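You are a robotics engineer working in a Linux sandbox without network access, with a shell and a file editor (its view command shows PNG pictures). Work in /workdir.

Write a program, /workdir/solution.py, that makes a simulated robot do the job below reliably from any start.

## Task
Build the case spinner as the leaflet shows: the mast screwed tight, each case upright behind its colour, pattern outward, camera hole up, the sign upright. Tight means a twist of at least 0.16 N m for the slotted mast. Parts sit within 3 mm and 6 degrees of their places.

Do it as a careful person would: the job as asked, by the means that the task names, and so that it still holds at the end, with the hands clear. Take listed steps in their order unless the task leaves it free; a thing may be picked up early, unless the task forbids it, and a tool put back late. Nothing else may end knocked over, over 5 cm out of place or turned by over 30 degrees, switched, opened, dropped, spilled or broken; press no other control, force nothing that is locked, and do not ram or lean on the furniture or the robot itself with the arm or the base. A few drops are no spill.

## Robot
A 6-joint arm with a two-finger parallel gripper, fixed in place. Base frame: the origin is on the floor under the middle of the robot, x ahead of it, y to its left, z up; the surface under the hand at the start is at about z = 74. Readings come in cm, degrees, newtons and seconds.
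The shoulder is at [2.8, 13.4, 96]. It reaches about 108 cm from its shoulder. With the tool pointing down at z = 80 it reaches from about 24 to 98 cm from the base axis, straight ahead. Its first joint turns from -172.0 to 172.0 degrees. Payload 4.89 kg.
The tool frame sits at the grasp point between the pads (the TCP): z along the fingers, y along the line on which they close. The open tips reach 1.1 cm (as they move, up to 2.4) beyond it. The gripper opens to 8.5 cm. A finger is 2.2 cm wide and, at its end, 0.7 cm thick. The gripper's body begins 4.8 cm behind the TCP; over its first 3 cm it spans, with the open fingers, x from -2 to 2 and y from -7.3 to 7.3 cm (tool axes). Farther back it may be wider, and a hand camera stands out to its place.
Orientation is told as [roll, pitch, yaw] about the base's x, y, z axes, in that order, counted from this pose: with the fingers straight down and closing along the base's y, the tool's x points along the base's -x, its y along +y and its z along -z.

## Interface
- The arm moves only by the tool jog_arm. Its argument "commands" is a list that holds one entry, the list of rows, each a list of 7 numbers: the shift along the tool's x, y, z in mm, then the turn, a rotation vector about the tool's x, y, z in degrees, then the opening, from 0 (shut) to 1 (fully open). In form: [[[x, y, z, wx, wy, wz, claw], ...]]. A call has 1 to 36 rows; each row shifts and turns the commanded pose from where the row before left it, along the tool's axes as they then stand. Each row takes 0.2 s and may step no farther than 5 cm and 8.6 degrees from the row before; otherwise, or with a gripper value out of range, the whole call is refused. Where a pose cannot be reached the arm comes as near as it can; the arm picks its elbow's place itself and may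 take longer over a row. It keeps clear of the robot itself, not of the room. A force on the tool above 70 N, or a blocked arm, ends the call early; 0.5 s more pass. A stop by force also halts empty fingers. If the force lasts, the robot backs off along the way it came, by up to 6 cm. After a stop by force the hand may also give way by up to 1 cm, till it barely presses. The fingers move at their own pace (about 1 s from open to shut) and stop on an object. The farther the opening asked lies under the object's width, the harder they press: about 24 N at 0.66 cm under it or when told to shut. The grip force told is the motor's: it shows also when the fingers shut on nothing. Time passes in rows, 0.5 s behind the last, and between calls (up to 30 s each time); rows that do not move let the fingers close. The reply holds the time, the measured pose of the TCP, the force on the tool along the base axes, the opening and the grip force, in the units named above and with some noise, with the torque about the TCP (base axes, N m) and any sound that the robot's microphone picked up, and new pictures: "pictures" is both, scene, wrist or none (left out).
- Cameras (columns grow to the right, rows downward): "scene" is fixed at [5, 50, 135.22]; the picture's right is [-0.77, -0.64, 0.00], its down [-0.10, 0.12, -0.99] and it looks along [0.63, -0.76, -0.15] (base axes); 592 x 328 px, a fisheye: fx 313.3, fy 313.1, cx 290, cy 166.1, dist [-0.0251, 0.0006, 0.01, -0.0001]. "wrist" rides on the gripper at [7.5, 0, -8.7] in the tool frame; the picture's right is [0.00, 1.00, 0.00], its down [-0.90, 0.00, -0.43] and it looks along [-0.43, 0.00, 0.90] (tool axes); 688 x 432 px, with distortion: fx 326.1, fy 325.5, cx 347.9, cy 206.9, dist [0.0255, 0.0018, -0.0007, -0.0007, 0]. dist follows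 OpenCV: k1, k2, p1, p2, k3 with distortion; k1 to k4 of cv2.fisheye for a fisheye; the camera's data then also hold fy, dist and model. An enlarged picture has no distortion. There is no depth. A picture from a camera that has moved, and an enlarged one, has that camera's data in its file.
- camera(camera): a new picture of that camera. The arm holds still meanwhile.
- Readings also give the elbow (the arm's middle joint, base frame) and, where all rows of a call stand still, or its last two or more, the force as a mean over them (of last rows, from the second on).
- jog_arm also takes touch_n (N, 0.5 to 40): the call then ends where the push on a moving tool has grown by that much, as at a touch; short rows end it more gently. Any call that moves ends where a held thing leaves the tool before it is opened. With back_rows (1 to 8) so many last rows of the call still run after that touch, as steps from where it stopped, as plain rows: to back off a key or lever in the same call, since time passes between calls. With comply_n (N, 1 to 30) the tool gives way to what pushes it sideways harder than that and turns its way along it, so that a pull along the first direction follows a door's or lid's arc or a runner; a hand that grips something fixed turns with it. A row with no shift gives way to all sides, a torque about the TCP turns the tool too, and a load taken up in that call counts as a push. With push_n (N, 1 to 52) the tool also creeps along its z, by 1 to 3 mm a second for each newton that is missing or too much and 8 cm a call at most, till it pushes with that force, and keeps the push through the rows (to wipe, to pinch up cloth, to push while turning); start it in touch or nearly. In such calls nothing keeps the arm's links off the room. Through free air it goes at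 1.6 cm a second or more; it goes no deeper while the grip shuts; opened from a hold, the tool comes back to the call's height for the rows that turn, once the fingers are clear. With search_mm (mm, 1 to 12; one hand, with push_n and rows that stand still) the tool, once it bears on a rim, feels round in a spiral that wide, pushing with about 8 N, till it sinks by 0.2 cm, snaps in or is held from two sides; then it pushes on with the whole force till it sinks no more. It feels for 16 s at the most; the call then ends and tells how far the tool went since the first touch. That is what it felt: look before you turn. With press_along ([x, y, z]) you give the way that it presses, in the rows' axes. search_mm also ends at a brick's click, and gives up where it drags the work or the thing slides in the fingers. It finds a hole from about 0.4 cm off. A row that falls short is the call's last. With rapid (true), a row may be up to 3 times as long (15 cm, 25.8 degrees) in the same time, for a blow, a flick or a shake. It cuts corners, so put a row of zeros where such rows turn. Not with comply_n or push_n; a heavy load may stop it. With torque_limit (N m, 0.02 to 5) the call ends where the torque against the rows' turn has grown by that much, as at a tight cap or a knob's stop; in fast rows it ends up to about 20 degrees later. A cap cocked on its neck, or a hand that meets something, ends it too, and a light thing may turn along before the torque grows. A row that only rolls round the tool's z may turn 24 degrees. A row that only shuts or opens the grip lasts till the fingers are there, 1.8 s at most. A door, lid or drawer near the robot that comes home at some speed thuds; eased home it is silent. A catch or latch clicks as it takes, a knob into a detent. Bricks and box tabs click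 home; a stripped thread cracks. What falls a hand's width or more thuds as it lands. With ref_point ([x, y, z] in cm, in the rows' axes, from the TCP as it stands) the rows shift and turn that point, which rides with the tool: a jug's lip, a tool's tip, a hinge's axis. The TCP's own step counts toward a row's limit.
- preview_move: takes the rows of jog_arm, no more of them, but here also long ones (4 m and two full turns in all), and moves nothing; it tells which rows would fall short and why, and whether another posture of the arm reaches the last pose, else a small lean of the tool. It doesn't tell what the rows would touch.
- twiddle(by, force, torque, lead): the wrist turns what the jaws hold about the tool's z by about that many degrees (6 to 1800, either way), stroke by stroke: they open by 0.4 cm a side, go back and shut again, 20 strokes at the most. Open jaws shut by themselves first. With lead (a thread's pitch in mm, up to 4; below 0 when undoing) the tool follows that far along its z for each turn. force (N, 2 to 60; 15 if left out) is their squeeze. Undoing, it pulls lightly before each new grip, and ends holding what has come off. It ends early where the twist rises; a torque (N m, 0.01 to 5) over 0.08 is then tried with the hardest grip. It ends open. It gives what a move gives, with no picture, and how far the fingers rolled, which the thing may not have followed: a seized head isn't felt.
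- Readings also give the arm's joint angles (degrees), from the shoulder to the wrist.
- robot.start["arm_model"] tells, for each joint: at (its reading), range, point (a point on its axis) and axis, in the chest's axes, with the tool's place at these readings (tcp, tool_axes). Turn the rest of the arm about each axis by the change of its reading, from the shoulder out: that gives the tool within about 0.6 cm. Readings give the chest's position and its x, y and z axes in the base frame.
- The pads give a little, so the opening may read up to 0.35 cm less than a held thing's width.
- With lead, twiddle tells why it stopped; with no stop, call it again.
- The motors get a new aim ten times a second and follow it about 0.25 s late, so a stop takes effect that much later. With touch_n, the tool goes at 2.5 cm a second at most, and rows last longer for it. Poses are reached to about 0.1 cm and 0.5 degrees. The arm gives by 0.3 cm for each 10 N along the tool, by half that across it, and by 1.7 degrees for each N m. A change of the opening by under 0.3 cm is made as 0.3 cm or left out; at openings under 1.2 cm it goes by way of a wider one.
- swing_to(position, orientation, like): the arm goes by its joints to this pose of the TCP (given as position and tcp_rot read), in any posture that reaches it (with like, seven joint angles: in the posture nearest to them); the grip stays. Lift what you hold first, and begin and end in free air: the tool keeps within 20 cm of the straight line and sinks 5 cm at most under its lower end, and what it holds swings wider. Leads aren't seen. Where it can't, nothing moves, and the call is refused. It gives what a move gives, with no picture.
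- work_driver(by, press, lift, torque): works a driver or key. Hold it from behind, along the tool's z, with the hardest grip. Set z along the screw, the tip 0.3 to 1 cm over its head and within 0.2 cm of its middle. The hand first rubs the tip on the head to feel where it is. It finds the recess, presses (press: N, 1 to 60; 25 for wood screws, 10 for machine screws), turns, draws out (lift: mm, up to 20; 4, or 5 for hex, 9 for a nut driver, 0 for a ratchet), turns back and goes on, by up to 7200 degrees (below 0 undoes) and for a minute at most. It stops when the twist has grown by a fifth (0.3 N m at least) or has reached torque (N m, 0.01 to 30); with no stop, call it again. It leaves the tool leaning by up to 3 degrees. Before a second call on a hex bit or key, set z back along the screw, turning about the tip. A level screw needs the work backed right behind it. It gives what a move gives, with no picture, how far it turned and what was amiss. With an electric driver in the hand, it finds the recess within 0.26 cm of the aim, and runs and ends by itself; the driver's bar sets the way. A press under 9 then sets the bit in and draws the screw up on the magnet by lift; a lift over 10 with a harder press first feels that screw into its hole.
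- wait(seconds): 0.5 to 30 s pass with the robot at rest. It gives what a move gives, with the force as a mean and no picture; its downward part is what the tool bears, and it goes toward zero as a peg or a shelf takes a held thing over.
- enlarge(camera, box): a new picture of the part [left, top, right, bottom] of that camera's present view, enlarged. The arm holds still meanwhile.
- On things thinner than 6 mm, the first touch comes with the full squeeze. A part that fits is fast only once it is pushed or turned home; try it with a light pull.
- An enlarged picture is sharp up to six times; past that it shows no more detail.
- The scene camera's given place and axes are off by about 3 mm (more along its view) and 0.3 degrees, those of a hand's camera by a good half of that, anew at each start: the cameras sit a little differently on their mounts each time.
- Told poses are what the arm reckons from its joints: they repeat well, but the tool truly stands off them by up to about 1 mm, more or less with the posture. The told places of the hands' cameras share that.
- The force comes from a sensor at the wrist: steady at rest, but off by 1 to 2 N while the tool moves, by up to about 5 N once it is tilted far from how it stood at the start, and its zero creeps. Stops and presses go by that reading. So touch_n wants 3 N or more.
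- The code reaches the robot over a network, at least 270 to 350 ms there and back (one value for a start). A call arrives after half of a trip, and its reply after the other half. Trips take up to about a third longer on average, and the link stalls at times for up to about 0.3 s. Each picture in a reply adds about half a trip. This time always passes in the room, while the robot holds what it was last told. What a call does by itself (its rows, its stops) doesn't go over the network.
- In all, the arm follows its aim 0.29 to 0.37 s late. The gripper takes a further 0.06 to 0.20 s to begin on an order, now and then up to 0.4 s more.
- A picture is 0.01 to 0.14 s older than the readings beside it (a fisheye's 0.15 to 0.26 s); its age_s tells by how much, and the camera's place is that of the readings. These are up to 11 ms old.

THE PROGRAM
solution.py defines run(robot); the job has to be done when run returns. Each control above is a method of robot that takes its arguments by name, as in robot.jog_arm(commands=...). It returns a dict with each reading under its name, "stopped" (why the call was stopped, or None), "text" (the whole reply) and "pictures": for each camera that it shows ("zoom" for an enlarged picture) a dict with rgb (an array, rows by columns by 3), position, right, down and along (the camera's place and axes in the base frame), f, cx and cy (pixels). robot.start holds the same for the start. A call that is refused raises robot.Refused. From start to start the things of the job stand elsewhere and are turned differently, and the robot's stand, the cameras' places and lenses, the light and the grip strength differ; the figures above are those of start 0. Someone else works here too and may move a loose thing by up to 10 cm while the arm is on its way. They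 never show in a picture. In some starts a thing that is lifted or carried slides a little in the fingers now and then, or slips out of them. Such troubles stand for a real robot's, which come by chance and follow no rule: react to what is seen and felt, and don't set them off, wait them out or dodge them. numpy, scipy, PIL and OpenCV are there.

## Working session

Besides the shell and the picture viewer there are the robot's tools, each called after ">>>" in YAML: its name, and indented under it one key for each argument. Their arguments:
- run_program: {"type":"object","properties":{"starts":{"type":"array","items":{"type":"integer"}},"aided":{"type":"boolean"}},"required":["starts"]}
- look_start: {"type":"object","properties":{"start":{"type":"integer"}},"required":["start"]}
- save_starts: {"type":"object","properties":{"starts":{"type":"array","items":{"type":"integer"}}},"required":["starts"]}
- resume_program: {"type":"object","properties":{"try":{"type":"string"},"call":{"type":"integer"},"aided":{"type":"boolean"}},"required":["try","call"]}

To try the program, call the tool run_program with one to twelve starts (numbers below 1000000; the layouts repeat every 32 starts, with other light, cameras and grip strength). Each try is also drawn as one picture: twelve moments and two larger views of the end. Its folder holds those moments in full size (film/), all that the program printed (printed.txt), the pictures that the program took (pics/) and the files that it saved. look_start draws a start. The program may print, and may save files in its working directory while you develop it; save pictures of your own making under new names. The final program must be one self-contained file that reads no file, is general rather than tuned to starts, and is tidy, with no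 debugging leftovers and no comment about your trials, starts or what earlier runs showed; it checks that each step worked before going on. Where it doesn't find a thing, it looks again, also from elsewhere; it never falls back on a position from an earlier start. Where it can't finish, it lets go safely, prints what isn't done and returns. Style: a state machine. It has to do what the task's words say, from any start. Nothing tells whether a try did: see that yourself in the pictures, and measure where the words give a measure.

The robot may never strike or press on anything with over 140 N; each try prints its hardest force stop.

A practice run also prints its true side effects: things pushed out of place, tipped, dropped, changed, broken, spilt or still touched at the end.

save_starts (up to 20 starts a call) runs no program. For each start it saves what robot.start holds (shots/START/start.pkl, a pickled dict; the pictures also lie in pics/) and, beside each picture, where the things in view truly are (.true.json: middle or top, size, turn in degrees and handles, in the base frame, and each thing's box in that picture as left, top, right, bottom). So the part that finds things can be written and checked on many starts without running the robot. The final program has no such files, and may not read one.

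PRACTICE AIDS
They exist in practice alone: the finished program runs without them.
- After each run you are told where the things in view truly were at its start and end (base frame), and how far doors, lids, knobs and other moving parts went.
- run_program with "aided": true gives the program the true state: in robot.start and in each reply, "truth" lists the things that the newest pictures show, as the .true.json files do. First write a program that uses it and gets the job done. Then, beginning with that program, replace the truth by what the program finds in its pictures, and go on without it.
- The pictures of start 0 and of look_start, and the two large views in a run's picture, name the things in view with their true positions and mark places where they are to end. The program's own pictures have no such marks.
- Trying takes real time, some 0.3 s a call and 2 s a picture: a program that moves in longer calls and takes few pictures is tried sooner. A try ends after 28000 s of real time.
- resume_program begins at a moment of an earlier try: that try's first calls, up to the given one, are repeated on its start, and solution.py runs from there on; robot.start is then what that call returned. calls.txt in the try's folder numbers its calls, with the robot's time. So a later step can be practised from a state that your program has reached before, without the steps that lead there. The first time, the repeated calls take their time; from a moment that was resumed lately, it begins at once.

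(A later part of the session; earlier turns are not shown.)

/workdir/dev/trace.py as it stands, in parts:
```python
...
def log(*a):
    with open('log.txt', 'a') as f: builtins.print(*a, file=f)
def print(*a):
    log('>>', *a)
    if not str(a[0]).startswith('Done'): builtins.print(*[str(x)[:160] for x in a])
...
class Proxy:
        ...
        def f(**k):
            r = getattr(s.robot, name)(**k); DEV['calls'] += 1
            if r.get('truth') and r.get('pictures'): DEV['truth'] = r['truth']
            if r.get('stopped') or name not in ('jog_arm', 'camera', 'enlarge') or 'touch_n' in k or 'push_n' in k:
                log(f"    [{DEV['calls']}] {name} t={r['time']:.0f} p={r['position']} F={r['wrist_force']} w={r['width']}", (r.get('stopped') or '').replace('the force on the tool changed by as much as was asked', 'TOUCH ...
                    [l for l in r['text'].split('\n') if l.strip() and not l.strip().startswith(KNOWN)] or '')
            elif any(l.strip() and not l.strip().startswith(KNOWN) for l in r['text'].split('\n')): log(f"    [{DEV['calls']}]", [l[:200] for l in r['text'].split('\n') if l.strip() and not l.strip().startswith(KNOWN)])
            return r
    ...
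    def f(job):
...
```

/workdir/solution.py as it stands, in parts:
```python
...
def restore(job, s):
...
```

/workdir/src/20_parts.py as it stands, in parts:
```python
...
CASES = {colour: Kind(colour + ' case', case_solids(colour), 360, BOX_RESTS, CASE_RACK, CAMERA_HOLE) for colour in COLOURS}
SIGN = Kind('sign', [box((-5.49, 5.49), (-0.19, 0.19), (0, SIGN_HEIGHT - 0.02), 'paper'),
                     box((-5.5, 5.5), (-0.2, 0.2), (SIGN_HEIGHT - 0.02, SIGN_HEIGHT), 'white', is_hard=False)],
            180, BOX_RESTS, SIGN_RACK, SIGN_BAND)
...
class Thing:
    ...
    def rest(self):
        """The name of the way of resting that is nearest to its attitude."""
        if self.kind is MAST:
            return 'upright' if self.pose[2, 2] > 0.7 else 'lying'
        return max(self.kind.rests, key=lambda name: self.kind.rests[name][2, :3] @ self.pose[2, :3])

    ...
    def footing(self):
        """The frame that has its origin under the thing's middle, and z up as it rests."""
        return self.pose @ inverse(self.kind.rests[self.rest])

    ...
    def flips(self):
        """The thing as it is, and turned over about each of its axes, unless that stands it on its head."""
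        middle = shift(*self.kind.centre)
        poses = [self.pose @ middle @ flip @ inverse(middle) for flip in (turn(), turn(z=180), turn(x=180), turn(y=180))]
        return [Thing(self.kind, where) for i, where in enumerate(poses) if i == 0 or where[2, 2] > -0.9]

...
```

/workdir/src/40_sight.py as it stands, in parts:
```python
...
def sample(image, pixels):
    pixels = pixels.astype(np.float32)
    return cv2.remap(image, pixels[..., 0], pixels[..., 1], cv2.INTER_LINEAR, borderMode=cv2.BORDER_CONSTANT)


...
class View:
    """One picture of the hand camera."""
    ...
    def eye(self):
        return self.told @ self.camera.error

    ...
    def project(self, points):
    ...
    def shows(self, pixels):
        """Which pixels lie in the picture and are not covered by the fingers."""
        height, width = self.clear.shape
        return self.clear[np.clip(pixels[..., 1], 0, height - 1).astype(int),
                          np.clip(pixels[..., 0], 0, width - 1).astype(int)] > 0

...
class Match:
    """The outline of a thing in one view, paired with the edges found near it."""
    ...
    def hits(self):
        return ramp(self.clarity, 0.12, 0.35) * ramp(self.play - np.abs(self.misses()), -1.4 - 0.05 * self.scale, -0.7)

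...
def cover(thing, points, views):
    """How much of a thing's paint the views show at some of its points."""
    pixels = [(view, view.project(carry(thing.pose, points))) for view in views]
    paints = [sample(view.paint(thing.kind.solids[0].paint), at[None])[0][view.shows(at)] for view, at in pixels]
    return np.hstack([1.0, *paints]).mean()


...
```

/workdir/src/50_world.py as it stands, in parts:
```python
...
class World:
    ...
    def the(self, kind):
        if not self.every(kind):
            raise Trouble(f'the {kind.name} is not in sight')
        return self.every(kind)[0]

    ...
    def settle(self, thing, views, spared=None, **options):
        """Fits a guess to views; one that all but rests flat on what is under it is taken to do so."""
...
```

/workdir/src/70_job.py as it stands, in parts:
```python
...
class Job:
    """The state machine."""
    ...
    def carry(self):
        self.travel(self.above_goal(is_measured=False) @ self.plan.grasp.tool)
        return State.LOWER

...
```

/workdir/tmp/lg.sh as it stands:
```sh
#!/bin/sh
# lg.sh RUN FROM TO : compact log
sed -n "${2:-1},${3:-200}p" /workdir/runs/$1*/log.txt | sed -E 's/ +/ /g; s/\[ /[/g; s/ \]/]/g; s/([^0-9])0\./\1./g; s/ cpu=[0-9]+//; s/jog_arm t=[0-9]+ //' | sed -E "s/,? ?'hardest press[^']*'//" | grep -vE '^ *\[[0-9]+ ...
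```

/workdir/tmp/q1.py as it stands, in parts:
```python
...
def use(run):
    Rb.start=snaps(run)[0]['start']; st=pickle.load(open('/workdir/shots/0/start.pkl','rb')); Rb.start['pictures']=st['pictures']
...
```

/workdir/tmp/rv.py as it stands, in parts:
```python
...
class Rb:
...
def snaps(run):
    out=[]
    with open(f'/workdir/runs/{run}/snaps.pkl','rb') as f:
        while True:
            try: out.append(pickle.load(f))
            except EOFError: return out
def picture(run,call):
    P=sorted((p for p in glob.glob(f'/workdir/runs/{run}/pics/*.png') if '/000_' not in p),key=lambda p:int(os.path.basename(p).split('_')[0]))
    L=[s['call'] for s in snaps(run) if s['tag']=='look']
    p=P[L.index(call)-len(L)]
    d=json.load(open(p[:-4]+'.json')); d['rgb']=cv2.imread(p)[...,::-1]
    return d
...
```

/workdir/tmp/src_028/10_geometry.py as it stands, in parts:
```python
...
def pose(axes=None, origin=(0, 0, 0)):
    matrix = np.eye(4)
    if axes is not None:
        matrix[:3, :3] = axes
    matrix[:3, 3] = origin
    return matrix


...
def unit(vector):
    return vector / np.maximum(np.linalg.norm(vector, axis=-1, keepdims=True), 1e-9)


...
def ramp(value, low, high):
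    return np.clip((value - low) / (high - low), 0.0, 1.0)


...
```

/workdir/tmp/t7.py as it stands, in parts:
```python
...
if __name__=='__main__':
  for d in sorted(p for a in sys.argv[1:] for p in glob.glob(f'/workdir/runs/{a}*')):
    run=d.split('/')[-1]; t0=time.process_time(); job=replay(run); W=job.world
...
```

```bash
cd /workdir; for r in 224 228 231 234; do echo == $r; sh tmp/lg.sh 030_start$r 1 400 150 | grep "LYING\|PUSH\|plan\|height\|Trouble\|search\|felt\|sank\|first touch\|TOUCH" | grep -v "row 4: TOUCH"; done
```

```text
== 224
LYING sign on its back [61.83 -11.26 74.99] err [.23 .04 -.01] dyaw .4 tilt 90.0/90
PUSH call=49 t=136
 [53] p=[62.78, -13.65, 77.83] F=[-1.1, .3, 1.4] w=.0 stopped in row 7: TOUCH 
PUSHED [-21.21 -21.21 -90.] sign wanted [-2.6 1.5] got [-.31 .18 -.] 179.9991970649826
 plan DETOUR sign cost=3.9 [-2.61 2.11 3.] 6.0
 [77] p=[71.13, -11.48, 84.36] F=[-.5, -1.3, -.7] w=6.0 stopped in row 32: TOUCH 
 height 1.46 off=[-.05 .03]
 height 1.44 off=[-.04 .04]
 [79] p=[71.15, -11.41, 84.28] F=[-2.4, -4.3, 6.1] w=6.0 ['the tool went since the first touch: [.06, .08, -.01]']
 height 1.37 off=[-.05 .08]
 [80] p=[71.25, -11.42, 84.25] F=[-2.1, 3.0, 6.1] w=6.0 ['the tool went since the first touch: [.11, -.05, -.04]']
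 height 1.33 off=[.07 .1]
 [86] p=[70.89, -11.48, 84.27] F=[-.6, -1.3, -.4] w=6.0 stopped in row 32: TOUCH 
 height 1.34 off=[-.3 .07]
 height 1.35 off=[-.31 .03]
 [88] p=[70.87, -11.43, 84.14] F=[-1.0, -.3, 7.1] w=6.0 ['the tool went since the first touch: [.02, .06, -.09]']
 height 1.23 off=[-.37 .04]
 [89] p=[71.02, -11.45, 84.15] F=[-1.9, -.5, 5.6] w=6.0 ['the tool went since the first touch: [.14, -.03, .02]']
 height 1.24 off=[-.19 .04]
 [95] p=[71.29, -11.5, 84.16] F=[-.4, -1.5, -.4] w=6.0 stopped in row 32: TOUCH 
 height 1.23 off=[.12 .03]
 height 1.25 off=[.15 .01]
 [97] p=[70.98, -11.45, 83.72] F=[-1.0, -1.4, -1.6] w=6.0 ['the tool went since the first touch: [-.26, .03, -.4]']
 height .80 off=[-.18 .04]
LYING pink case on its back [68.61 49.99 75.37] err [.01 .09 -.23] dyaw -.5 tilt 90.0/3
no plan
LYING orange case on its front [58.33 14.87 75.89] err [.13 .17 -.01] dyaw .0 tilt 92.7/173
 plan DETOUR orange case cost=4.5 [4.15 2.35 8.92] .2
 [158] p=[79.07, 40.74, 85.86] F=[-.5, -.7, -.8] w=.17 stopped in row 28: TOUCH 
 height 2.27 off=[.07 .03]
 height 2.27 off=[.08 .04]
 [160] p=[78.93, 40.62, 83.51] F=[-.7, -1.3, .1] w=.17 stopped in row 3: it sank and bears again, or is held from two sides ['the tool went since the 
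 height -.05 off=[.09 -.05]
LYING blue case on its front [57.75 14.62 75.36] err [.15 .12 -.04] dyaw .0 tilt 90.0/180
 plan DETOUR blue case cost=4.7 [4.15 2.35 8.92] .2
 [203] p=[79.02, 52.86, 85.97] F=[.0, -.6, -.1] w=.17 stopped in row 27: TOUCH 
 height 2.25 off=[.07 .09]
 height 2.23 off=[.06 .13]
 [205] p=[78.56, 53.24, 83.48] F=[1.2, -2.2, 5.0] w=.24 ['the tool went since the first touch: [-.45, .37, -.18]']
 height -.23 off=[-.33 .48]
== 228
LYING sign on its back [53.11 31.4 74.98] err [.11 .1 -.02] dyaw -.5 tilt 90.0/90
PUSH call=50 t=139
PUSHED [. . 30.] sign wanted [1.5 -2.6] got [1.27 -2.16 .] 179.99984657181565
 plan DETOUR sign cost=4.0 [-2.61 2.11 3.] 6.0
 height .05 off=[-.13 -.04]
LYING pink case on its back [67.37 34.47 75.84] err [.07 -.03 -.16] dyaw .2 tilt 88.3/6
no plan
LYING orange case on its front [48.66 35.06 75.22] err [.06 .06 -.08] dyaw -.3 tilt 95.9/172
 plan DETOUR orange case cost=4.5 [4.15 2.35 8.92] .2
 [142] p=[73.91, 40.72, 85.53] F=[-2.9, .8, 2.7] w=.16 stopped in row 28: TOUCH 
 height 1.99 off=[.21 .03]
 height 1.97 off=[.2 .02]
 [144] p=[73.64, 40.86, 83.21] F=[-2.7, -1.3, 10.1] w=.23 ['the tool went since the first touch: [-.22, .1, -.24]']
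 height -.30 off=[-.05 .08]
LYING blue case on its front [48.64 35.17 75.23] err [.14 -.03 -.07] dyaw -.2 tilt 95.5/172
 plan DETOUR blue case cost=4.6 [4.15 2.35 8.92] .2
 [187] p=[73.61, 52.67, 83.58] F=[-2.1, 1.0, 3.6] w=.16 stopped in row 5: TOUCH 
 height .10 off=[-.17 .01]
== 231
LYING pink case on its front [68.53 28.08 76.27] err [-.07 -.12 -.43] dyaw -.2 tilt 101.3/10
 plan DETOUR pink case cost=4.4 [-4.15 2.35 8.92] .2
 [52] p=[66.31, 23.49, 79.08] F=[-1.9, -.7, 1.2] w=2.2 stopped in row 18: TOUCH 
>> Trouble in state TAKE: the fingers met something on their way to the pink case
 plan DETOUR pink case cost=6.5 [-4.15 2.35 8.92] .2
 [61] p=[66.26, 23.63, 79.08] F=[-.9, -.3, 1.3] w=1.44 stopped in row 17: TOUCH 
>> Trouble in state TAKE: the fingers met something on their way to the pink case
 plan DETOUR pink case cost=8.6 [-4.15 2.48 6.18] .2
 [70] p=[64.82, 26.25, 79.74] F=[-.9, -.6, 2.1] w=2.16 stopped in row 18: TOUCH 
>> Trouble in state TAKE: the fingers met something on their way to the pink case
LYING orange case on its front [77.74 23.49 77.36] err [.04 -.21 -.14] dyaw -.3 tilt 82.4/163
 plan DETOUR orange case cost=4.8 [-4.15 2.48 6.18] .2
 height -.17 off=[.07 .1]
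LYING blue case upright [77.86 18.92 81.37] err [-.04 -.18 -.13] dyaw -.0 tilt 27.8/118
== 234
LYING sign on its back [65.09 -6.23 74.97] err [-.11 .07 -.03] dyaw -.1 tilt 90.0/90
PUSH call=49 t=130
 [53] p=[63.4, -3.17, 77.56] F=[-.5, -1.2, 4.2] w=.0 stopped in row 6: TOUCH 
PUSHED [-. . -30.] sign wanted [1.5 -2.6] got [.19 -.38 .] 179.99624159624275
 plan DETOUR sign cost=2.3 [-1.18 2.44 8.18] .0
PUSH call=66 t=165
 [70] p=[64.24, -2.6, 77.53] F=[-.7, -.2, 3.1] w=.0 stopped in row 5: TOUCH 
 plan DETOUR sign cost=2.5 [1.65 2.44 8.35] .0
PUSH call=83 t=200
 [87] p=[62.48, -3.66, 77.47] F=[-.1, .5, .3] w=.0 stopped in row 6: TOUCH 
 plan DETOUR sign cost=3.2 [1.58 -2.66 6.98] .0
PUSH call=100 t=237
 [104] p=[65.22, -3.67, 77.53] F=[-1.0, 1.3, 1.0] w=.0 stopped in row 5: TOUCH 
LYING pink case on its front [83.77 5.64 75.35] err [-.13 .14 -.65] dyaw -180.0 tilt 90.0/8
PUSHED [-30. -. -90.] pink case wanted [2.5 4.33] got [.11 -.09 .21] 7.10572826593477
 plan DETOUR pink case cost=7.1 [-4.15 2.48 6.18] .2
 [145] p=[88.42, 5.06, 78.53] F=[.5, -2.1, .9] w=2.25 stopped in row 18: TOUCH 
>> Trouble in state TAKE: the fingers met something on their way to the pink case
 plan DETOUR pink case cost=7.9 [-4.15 2.48 8.58] .2
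 [154] p=[88.39, 7.42, 78.53] F=[-.7, -1.8, .1] w=2.21 stopped in row 18: TOUCH 
>> Trouble in state TAKE: the fingers met something on their way to the pink case
 plan DETOUR pink case cost=9.8 [-4.15 2.48 8.58] .2
 [163] p=[88.29, 7.49, 78.52] F=[-.5, -2.4, .9] w=1.45 stopped in row 18: TOUCH 
>> Trouble in state TAKE: the fingers met something on their way to the pink case
LYING orange case on its front [77.36 29.15 75.35] err [-.14 .15 -.25] dyaw -.0 tilt 90.0/177
 plan DETOUR orange case cost=5.1 [4.15 2.35 6.52] .2
 [202] p=[83.99, 30.77, 81.74] F=[-.2, -.3, 2.0] w=.17 stopped in row 36: TOUCH 
 height .55 off=[.4 .02]
LYING blue case on its front [74.88 27.45 75.87] err [-.12 .05 -.03] dyaw -.5 tilt 93.0/175
 plan DETOUR blue case cost=4.4 [4.15 2.48 8.58] .2
 height .05 off=[.01 -.03]
```

```bash
cd /workdir && cat > tmp/v1.py <<'EOF'
exec(open('/workdir/tmp/q1.py').read())
def crop(v,th,size=230,draw_marks=True):
    px=v.project(carry(th.pose,th.kind.corners)); lo,hi=px.min(0),px.max(0); c=(lo+hi)/2; r=max(hi-lo)/2+8; s=size/(2*r)
    M=np.array([[s,0,size/2-s*c[0]],[0,s,size/2-s*c[1]]]); im=cv2.warpAffine(v.rgb.clip(0,255).astype(np.uint8)[...,::-1],M,(size,size),flags=cv2.INTER_CUBIC)
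    if draw_marks:
        for p in v.project(carry(th.pose,th.kind.mark)): cv2.circle(im,tuple((M@np.r_[p,1]).round().astype(int).tolist()),1,(0,255,255),-1)
        m=Match(th,v,[],0.3)
        for p,h in zip(v.project(carry(th.pose,m.points)),m.hits()): cv2.circle(im,tuple((M@np.r_[p,1]).round().astype(int).tolist()),1,(0,255,0) if h>.5 else (0,0,255),-1)
    return im
def views_between(run,a,b,job):
    return [View(picture(run,x['call']),job.camera,x['told'],x['width']) for x in snaps(run) if x['tag']=='look' and a<x['call']<=b]
if __name__=='__main__':
  rows=[]
  for run,end in (('030_start231',52),('030_start234',145),('030_start224',None)):
    use(run); S=snaps(run)
    if end is None:
        s=[s for s in S if s['tag']=='reach' and any(t[0]=='pink' and abs(t[1][2,1])>.7 for t in s['things'])][0]; end=s['call']
    else: s=[s for s in S if s['tag']=='take' and s['call']<end][-1]
    job=Job(Rb()); restore(job,s); th=job.world.the(CASES['pink'])
    a=[x['call'] for x in S if x['tag']=='search' and x['call']<end][-1]
    V=views_between(run,a,end,job)[:6]
    rows.append(np.hstack(([crop(v,th) for v in V]+[np.zeros((230,230,3),np.uint8)]*6)[:6]))
  cv2.imwrite('/workdir/tmp/a.png',np.vstack(rows))
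EOF
OMP_NUM_THREADS=1 python tmp/v1.py
```

```text
(no output)
```

View /workdir/tmp/a.png

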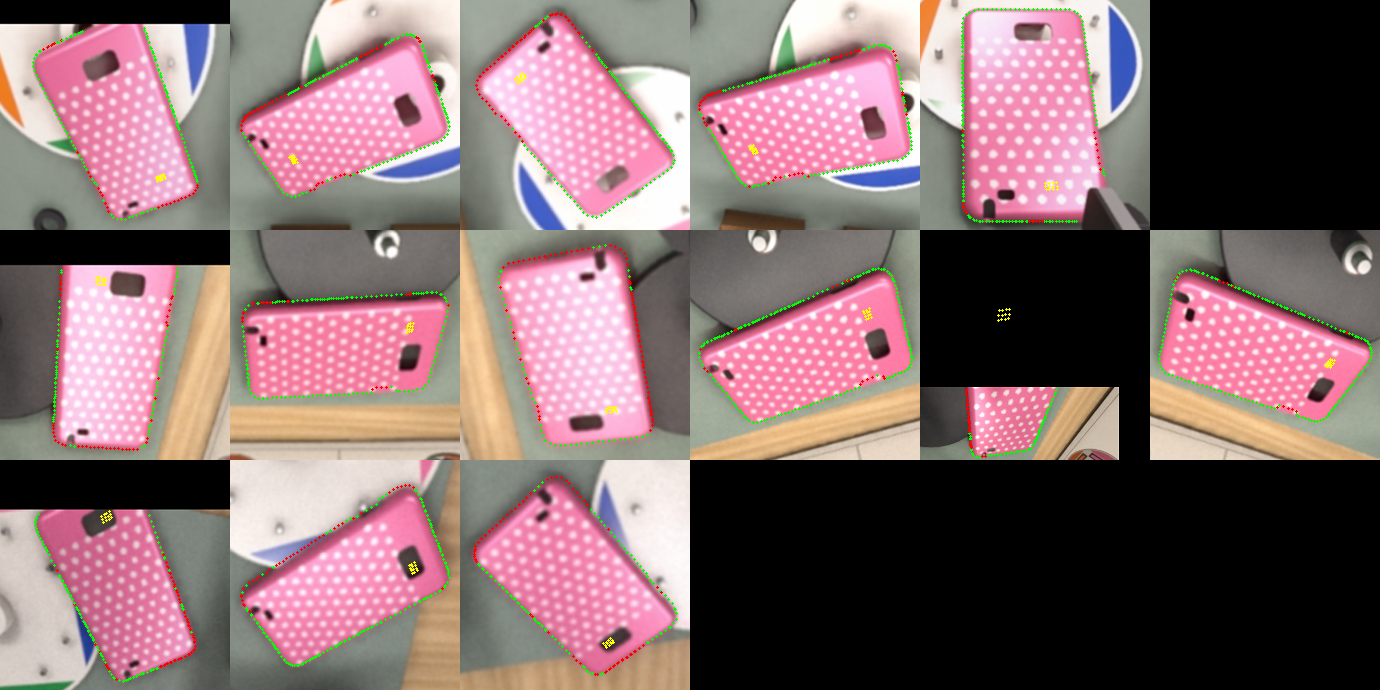

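```bash
cd /workdir && cat > tmp/v2.py <<'EOF'
exec(open('/workdir/tmp/v1.py').read().split("if __name__")[0])
AROUND={True:np.mgrid[-4.5:4.5:15j,0:0:1j,3.6:5.0:4j].reshape(3,-1).T, False:np.mgrid[-3.2:3.2:9j,-.5:-.5:1j,11.2:14.2:7j].reshape(3,-1).T}
def contrast(thing,views,lo=.2,hi=.5):
    tot=cnt=0
    for view in views:
        at=[view.project(carry(thing.pose,p)) for p in (thing.kind.mark,AROUND[thing.kind is SIGN])]
        mark,face=(np.log(sample(view.rgb,a[None])[0][view.shows(a)]+10) for a in at)
        if len(face)>10 and len(mark):
            w=abs(unit(thing.middle-view.eye[:3,3])@thing.pose[:3,1])
            tot+=w*ramp(np.linalg.norm(mark-np.median(face,0),axis=1),lo,hi).sum(); cnt+=w*len(mark)
    return tot/(cnt+1)
for d in sorted(p for a in sys.argv[1:] for p in glob.glob(f'/workdir/runs/{a}*')):
    run=d.split('/')[-1]; use(run); S=snaps(run); T=[s for s in S if s['tag']!='look']
    for k,s in enumerate(T[1:],1):
        if s['tag'] not in ('take','push') or not s['plan']: continue
        job=Job(Rb()); restore(job,s); th=job.plan.thing
        if not th.kind.rack or (th.rest=='upright' and th.footing[2,2]>.99): continue
        sets=[('reach',views_between(run,T[k-1]['call'],s['call'],job))]
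        prev=[j for j in range(k) if T[j]['tag'] in('search','take','push')]
        if prev and T[prev[-1]]['tag']=='search':
            V=views_between(run,T[prev[-1]]['call'],T[prev[-1]+1]['call'],job)
            if len(V)==3: sets.append(('search',V))
        o=''
        for n,V in sets:
            F=[job.world.settle(f,V,th,reaches=(.8,.4,.2)) for f in th.flips()]
            old=[1-cover(f,f.kind.mark,V) for f in th.flips()]; new=[contrast(f.thing,V) for f in F]; sup=[f.support for f in F]
            if th.kind is SIGN and len(F)==4: old,new,sup=[[x[0],x[2],x[3]] for x in (old,new,sup)]
            elif th.kind is SIGN: continue
            m=lambda x:f'{x[0]-max(x[1:]):+.2f}'
            o+=f' | {n} old{m(old)} new{m(new)} sup{m(sup)}'
        print(run[-3:],s['call'],th.kind.name[:4],th.rest[7:12],o.replace('0.','.'),flush=True)
EOF
(OMP_NUM_THREADS=1 python tmp/v2.py 028 > tmp/o1.txt 2>&1 & OMP_NUM_THREADS=1 python tmp/v2.py 029 030 027 > tmp/o2.txt 2>&1; wait); cat tmp/o1.txt tmp/o2.txt
```

```text
192 451 blue front  | reach old+.96 new+.70 sup+.05
192 473 blue front  | reach old+.84 new+.82 sup+.03
195 402 blue front  | reach old+.78 new+.41 sup+.04 | search old+.91 new+.61 sup+.01
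195 449 pink front  | reach old+.46 new+.71 sup-.00
195 510 oran front  | reach old+.96 new+.68 sup+.03
195 579 gree front  | reach old+.53 new+.29 sup-.09 | search old+.59 new+.38 sup+.01
195 600 gree front  | reach old+.62 new+.29 sup-.01
195 625 gree front  | reach old+.64 new+.32 sup+.02 | search old+.69 new+.10 sup-.03
196 444 gree front  | reach old+.75 new+.38 sup-.02
199 375 blue front  | reach old+.94 new+.89 sup-.02
199 396 blue front  | reach old+.86 new+.63 sup-.05
202 382 oran   | reach old+.89 new+.87 sup+.03
204 605 blue front  | reach old+.96 new+.83 sup+.05
204 650 gree front  | reach old+.51 new+.20 sup+.09
208 478 pink front  | reach old+.53 new+.85 sup+.01
208 500 pink front  | reach old+.59 new+.87 sup+.01 | search old+.81 new+.79 sup-.09
208 522 pink front  | reach old+.34 new+.91 sup+.04 | search old+.74 new+.81 sup-.09
208 544 pink front  | reach old+.59 new+.88 sup+.03 | search old+.64 new+.78 sup-.08
208 566 pink front  | reach old+.59 new+.89 sup+.00 | search old+.65 new+.82 sup-.10
208 588 pink front  | reach old+.71 new+.86 sup+.01 | search old+.72 new+.80 sup-.09
208 664 pink front  | reach old+.90 new+.75 sup-.00
208 737 pink front  | reach old+.74 new+.74 sup-.19
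214 362 blue front  | reach old+.81 new+.52 sup+.06
214 436 blue front  | reach old+.80 new+.48 sup+.03
174 347 gree front  | reach old+.52 new+.42 sup+.08
174 421 gree front  | reach old+.60 new+.24 sup+.05
174 497 gree front  | reach old+.54 new+.20 sup+.02
174 536 gree front  | reach old+.58 new+.16 sup+.02
174 609 gree front  | reach old+.54 new+.20 sup+.01
174 648 gree front  | reach old+.60 new+.20 sup+.02
228 66 sign front  | reach old+.63 new+.69 sup+.13 | search old+.49 new+.63 sup+.12
228 163 oran front  | reach old+.76 new+.65 sup-.07 | search old+.81 new+.64 sup+.03
224 49 sign back  | reach old+.47 new+.56 sup+.19 | search old+.46 new+.61 sup+.09
224 66 sign front  | reach old+.42 new+.52 sup+.15 | search old+.38 new+.59 sup+.08
224 148 oran front  | reach old+.88 new+.61 sup-.00 | search old+.75 new+.50 sup-.03
224 190 blue front  | reach old+.96 new+.81 sup+.03 | search old+.91 new+.60 sup-.13
228 50 sign back  | reach old+.36 new+.55 sup-.11 | search old+.37 new+.55 sup+.00
228 67 sign front  | reach old+.58 new+.64 sup+.02 | search old+.46 new+.60 sup+.00
228 129 oran front  | reach old+.77 new+.40 sup-.07 | search old+.66 new+.27 sup-.01
228 173 blue front  | reach old+.96 new+.76 sup+.04 | search old+.89 new+.79 sup+.00
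231 49 pink front  | reach old-.53 new-.52 sup-.07 | search old+.29 new-.84 sup-.03
231 58 pink front  | reach old-.23 new-.55 sup-.06
231 67 pink front  | reach old-.46 new-.79 sup-.09
231 97 oran front  | reach old+.82 new+.37 sup+.00 | search old+.91 new+.49 sup-.01
234 49 sign back  | reach old+.37 new+.51 sup-.17 | search old+.25 new+.60 sup+.00
234 66 sign front  | reach old+.50 new+.55 sup-.17 | search old+.17 new+.60 sup+.01
234 83 sign front  | reach old+.23 new+.55 sup-.16 | search old+.28 new+.61 sup+.04
234 100 sign back  | reach old+.56 new+.59 sup+.16 | search old+.49 new+.61 sup+.03
234 142 pink front  | reach old-.41 new-.68 sup-.05 | search old-.01 new-.93 sup-.14
234 151 pink front  | reach old-.39 new-.68 sup-.07
234 160 pink front  | reach old-.39 new-.68 sup-.08
234 190 oran front  | reach old+.45 new+.61 sup+.01 | search old+.79 new+.35 sup-.08
234 232 blue front  | reach old+.96 new+.64 sup+.01 | search old+.97 new+.61 sup-.06
```

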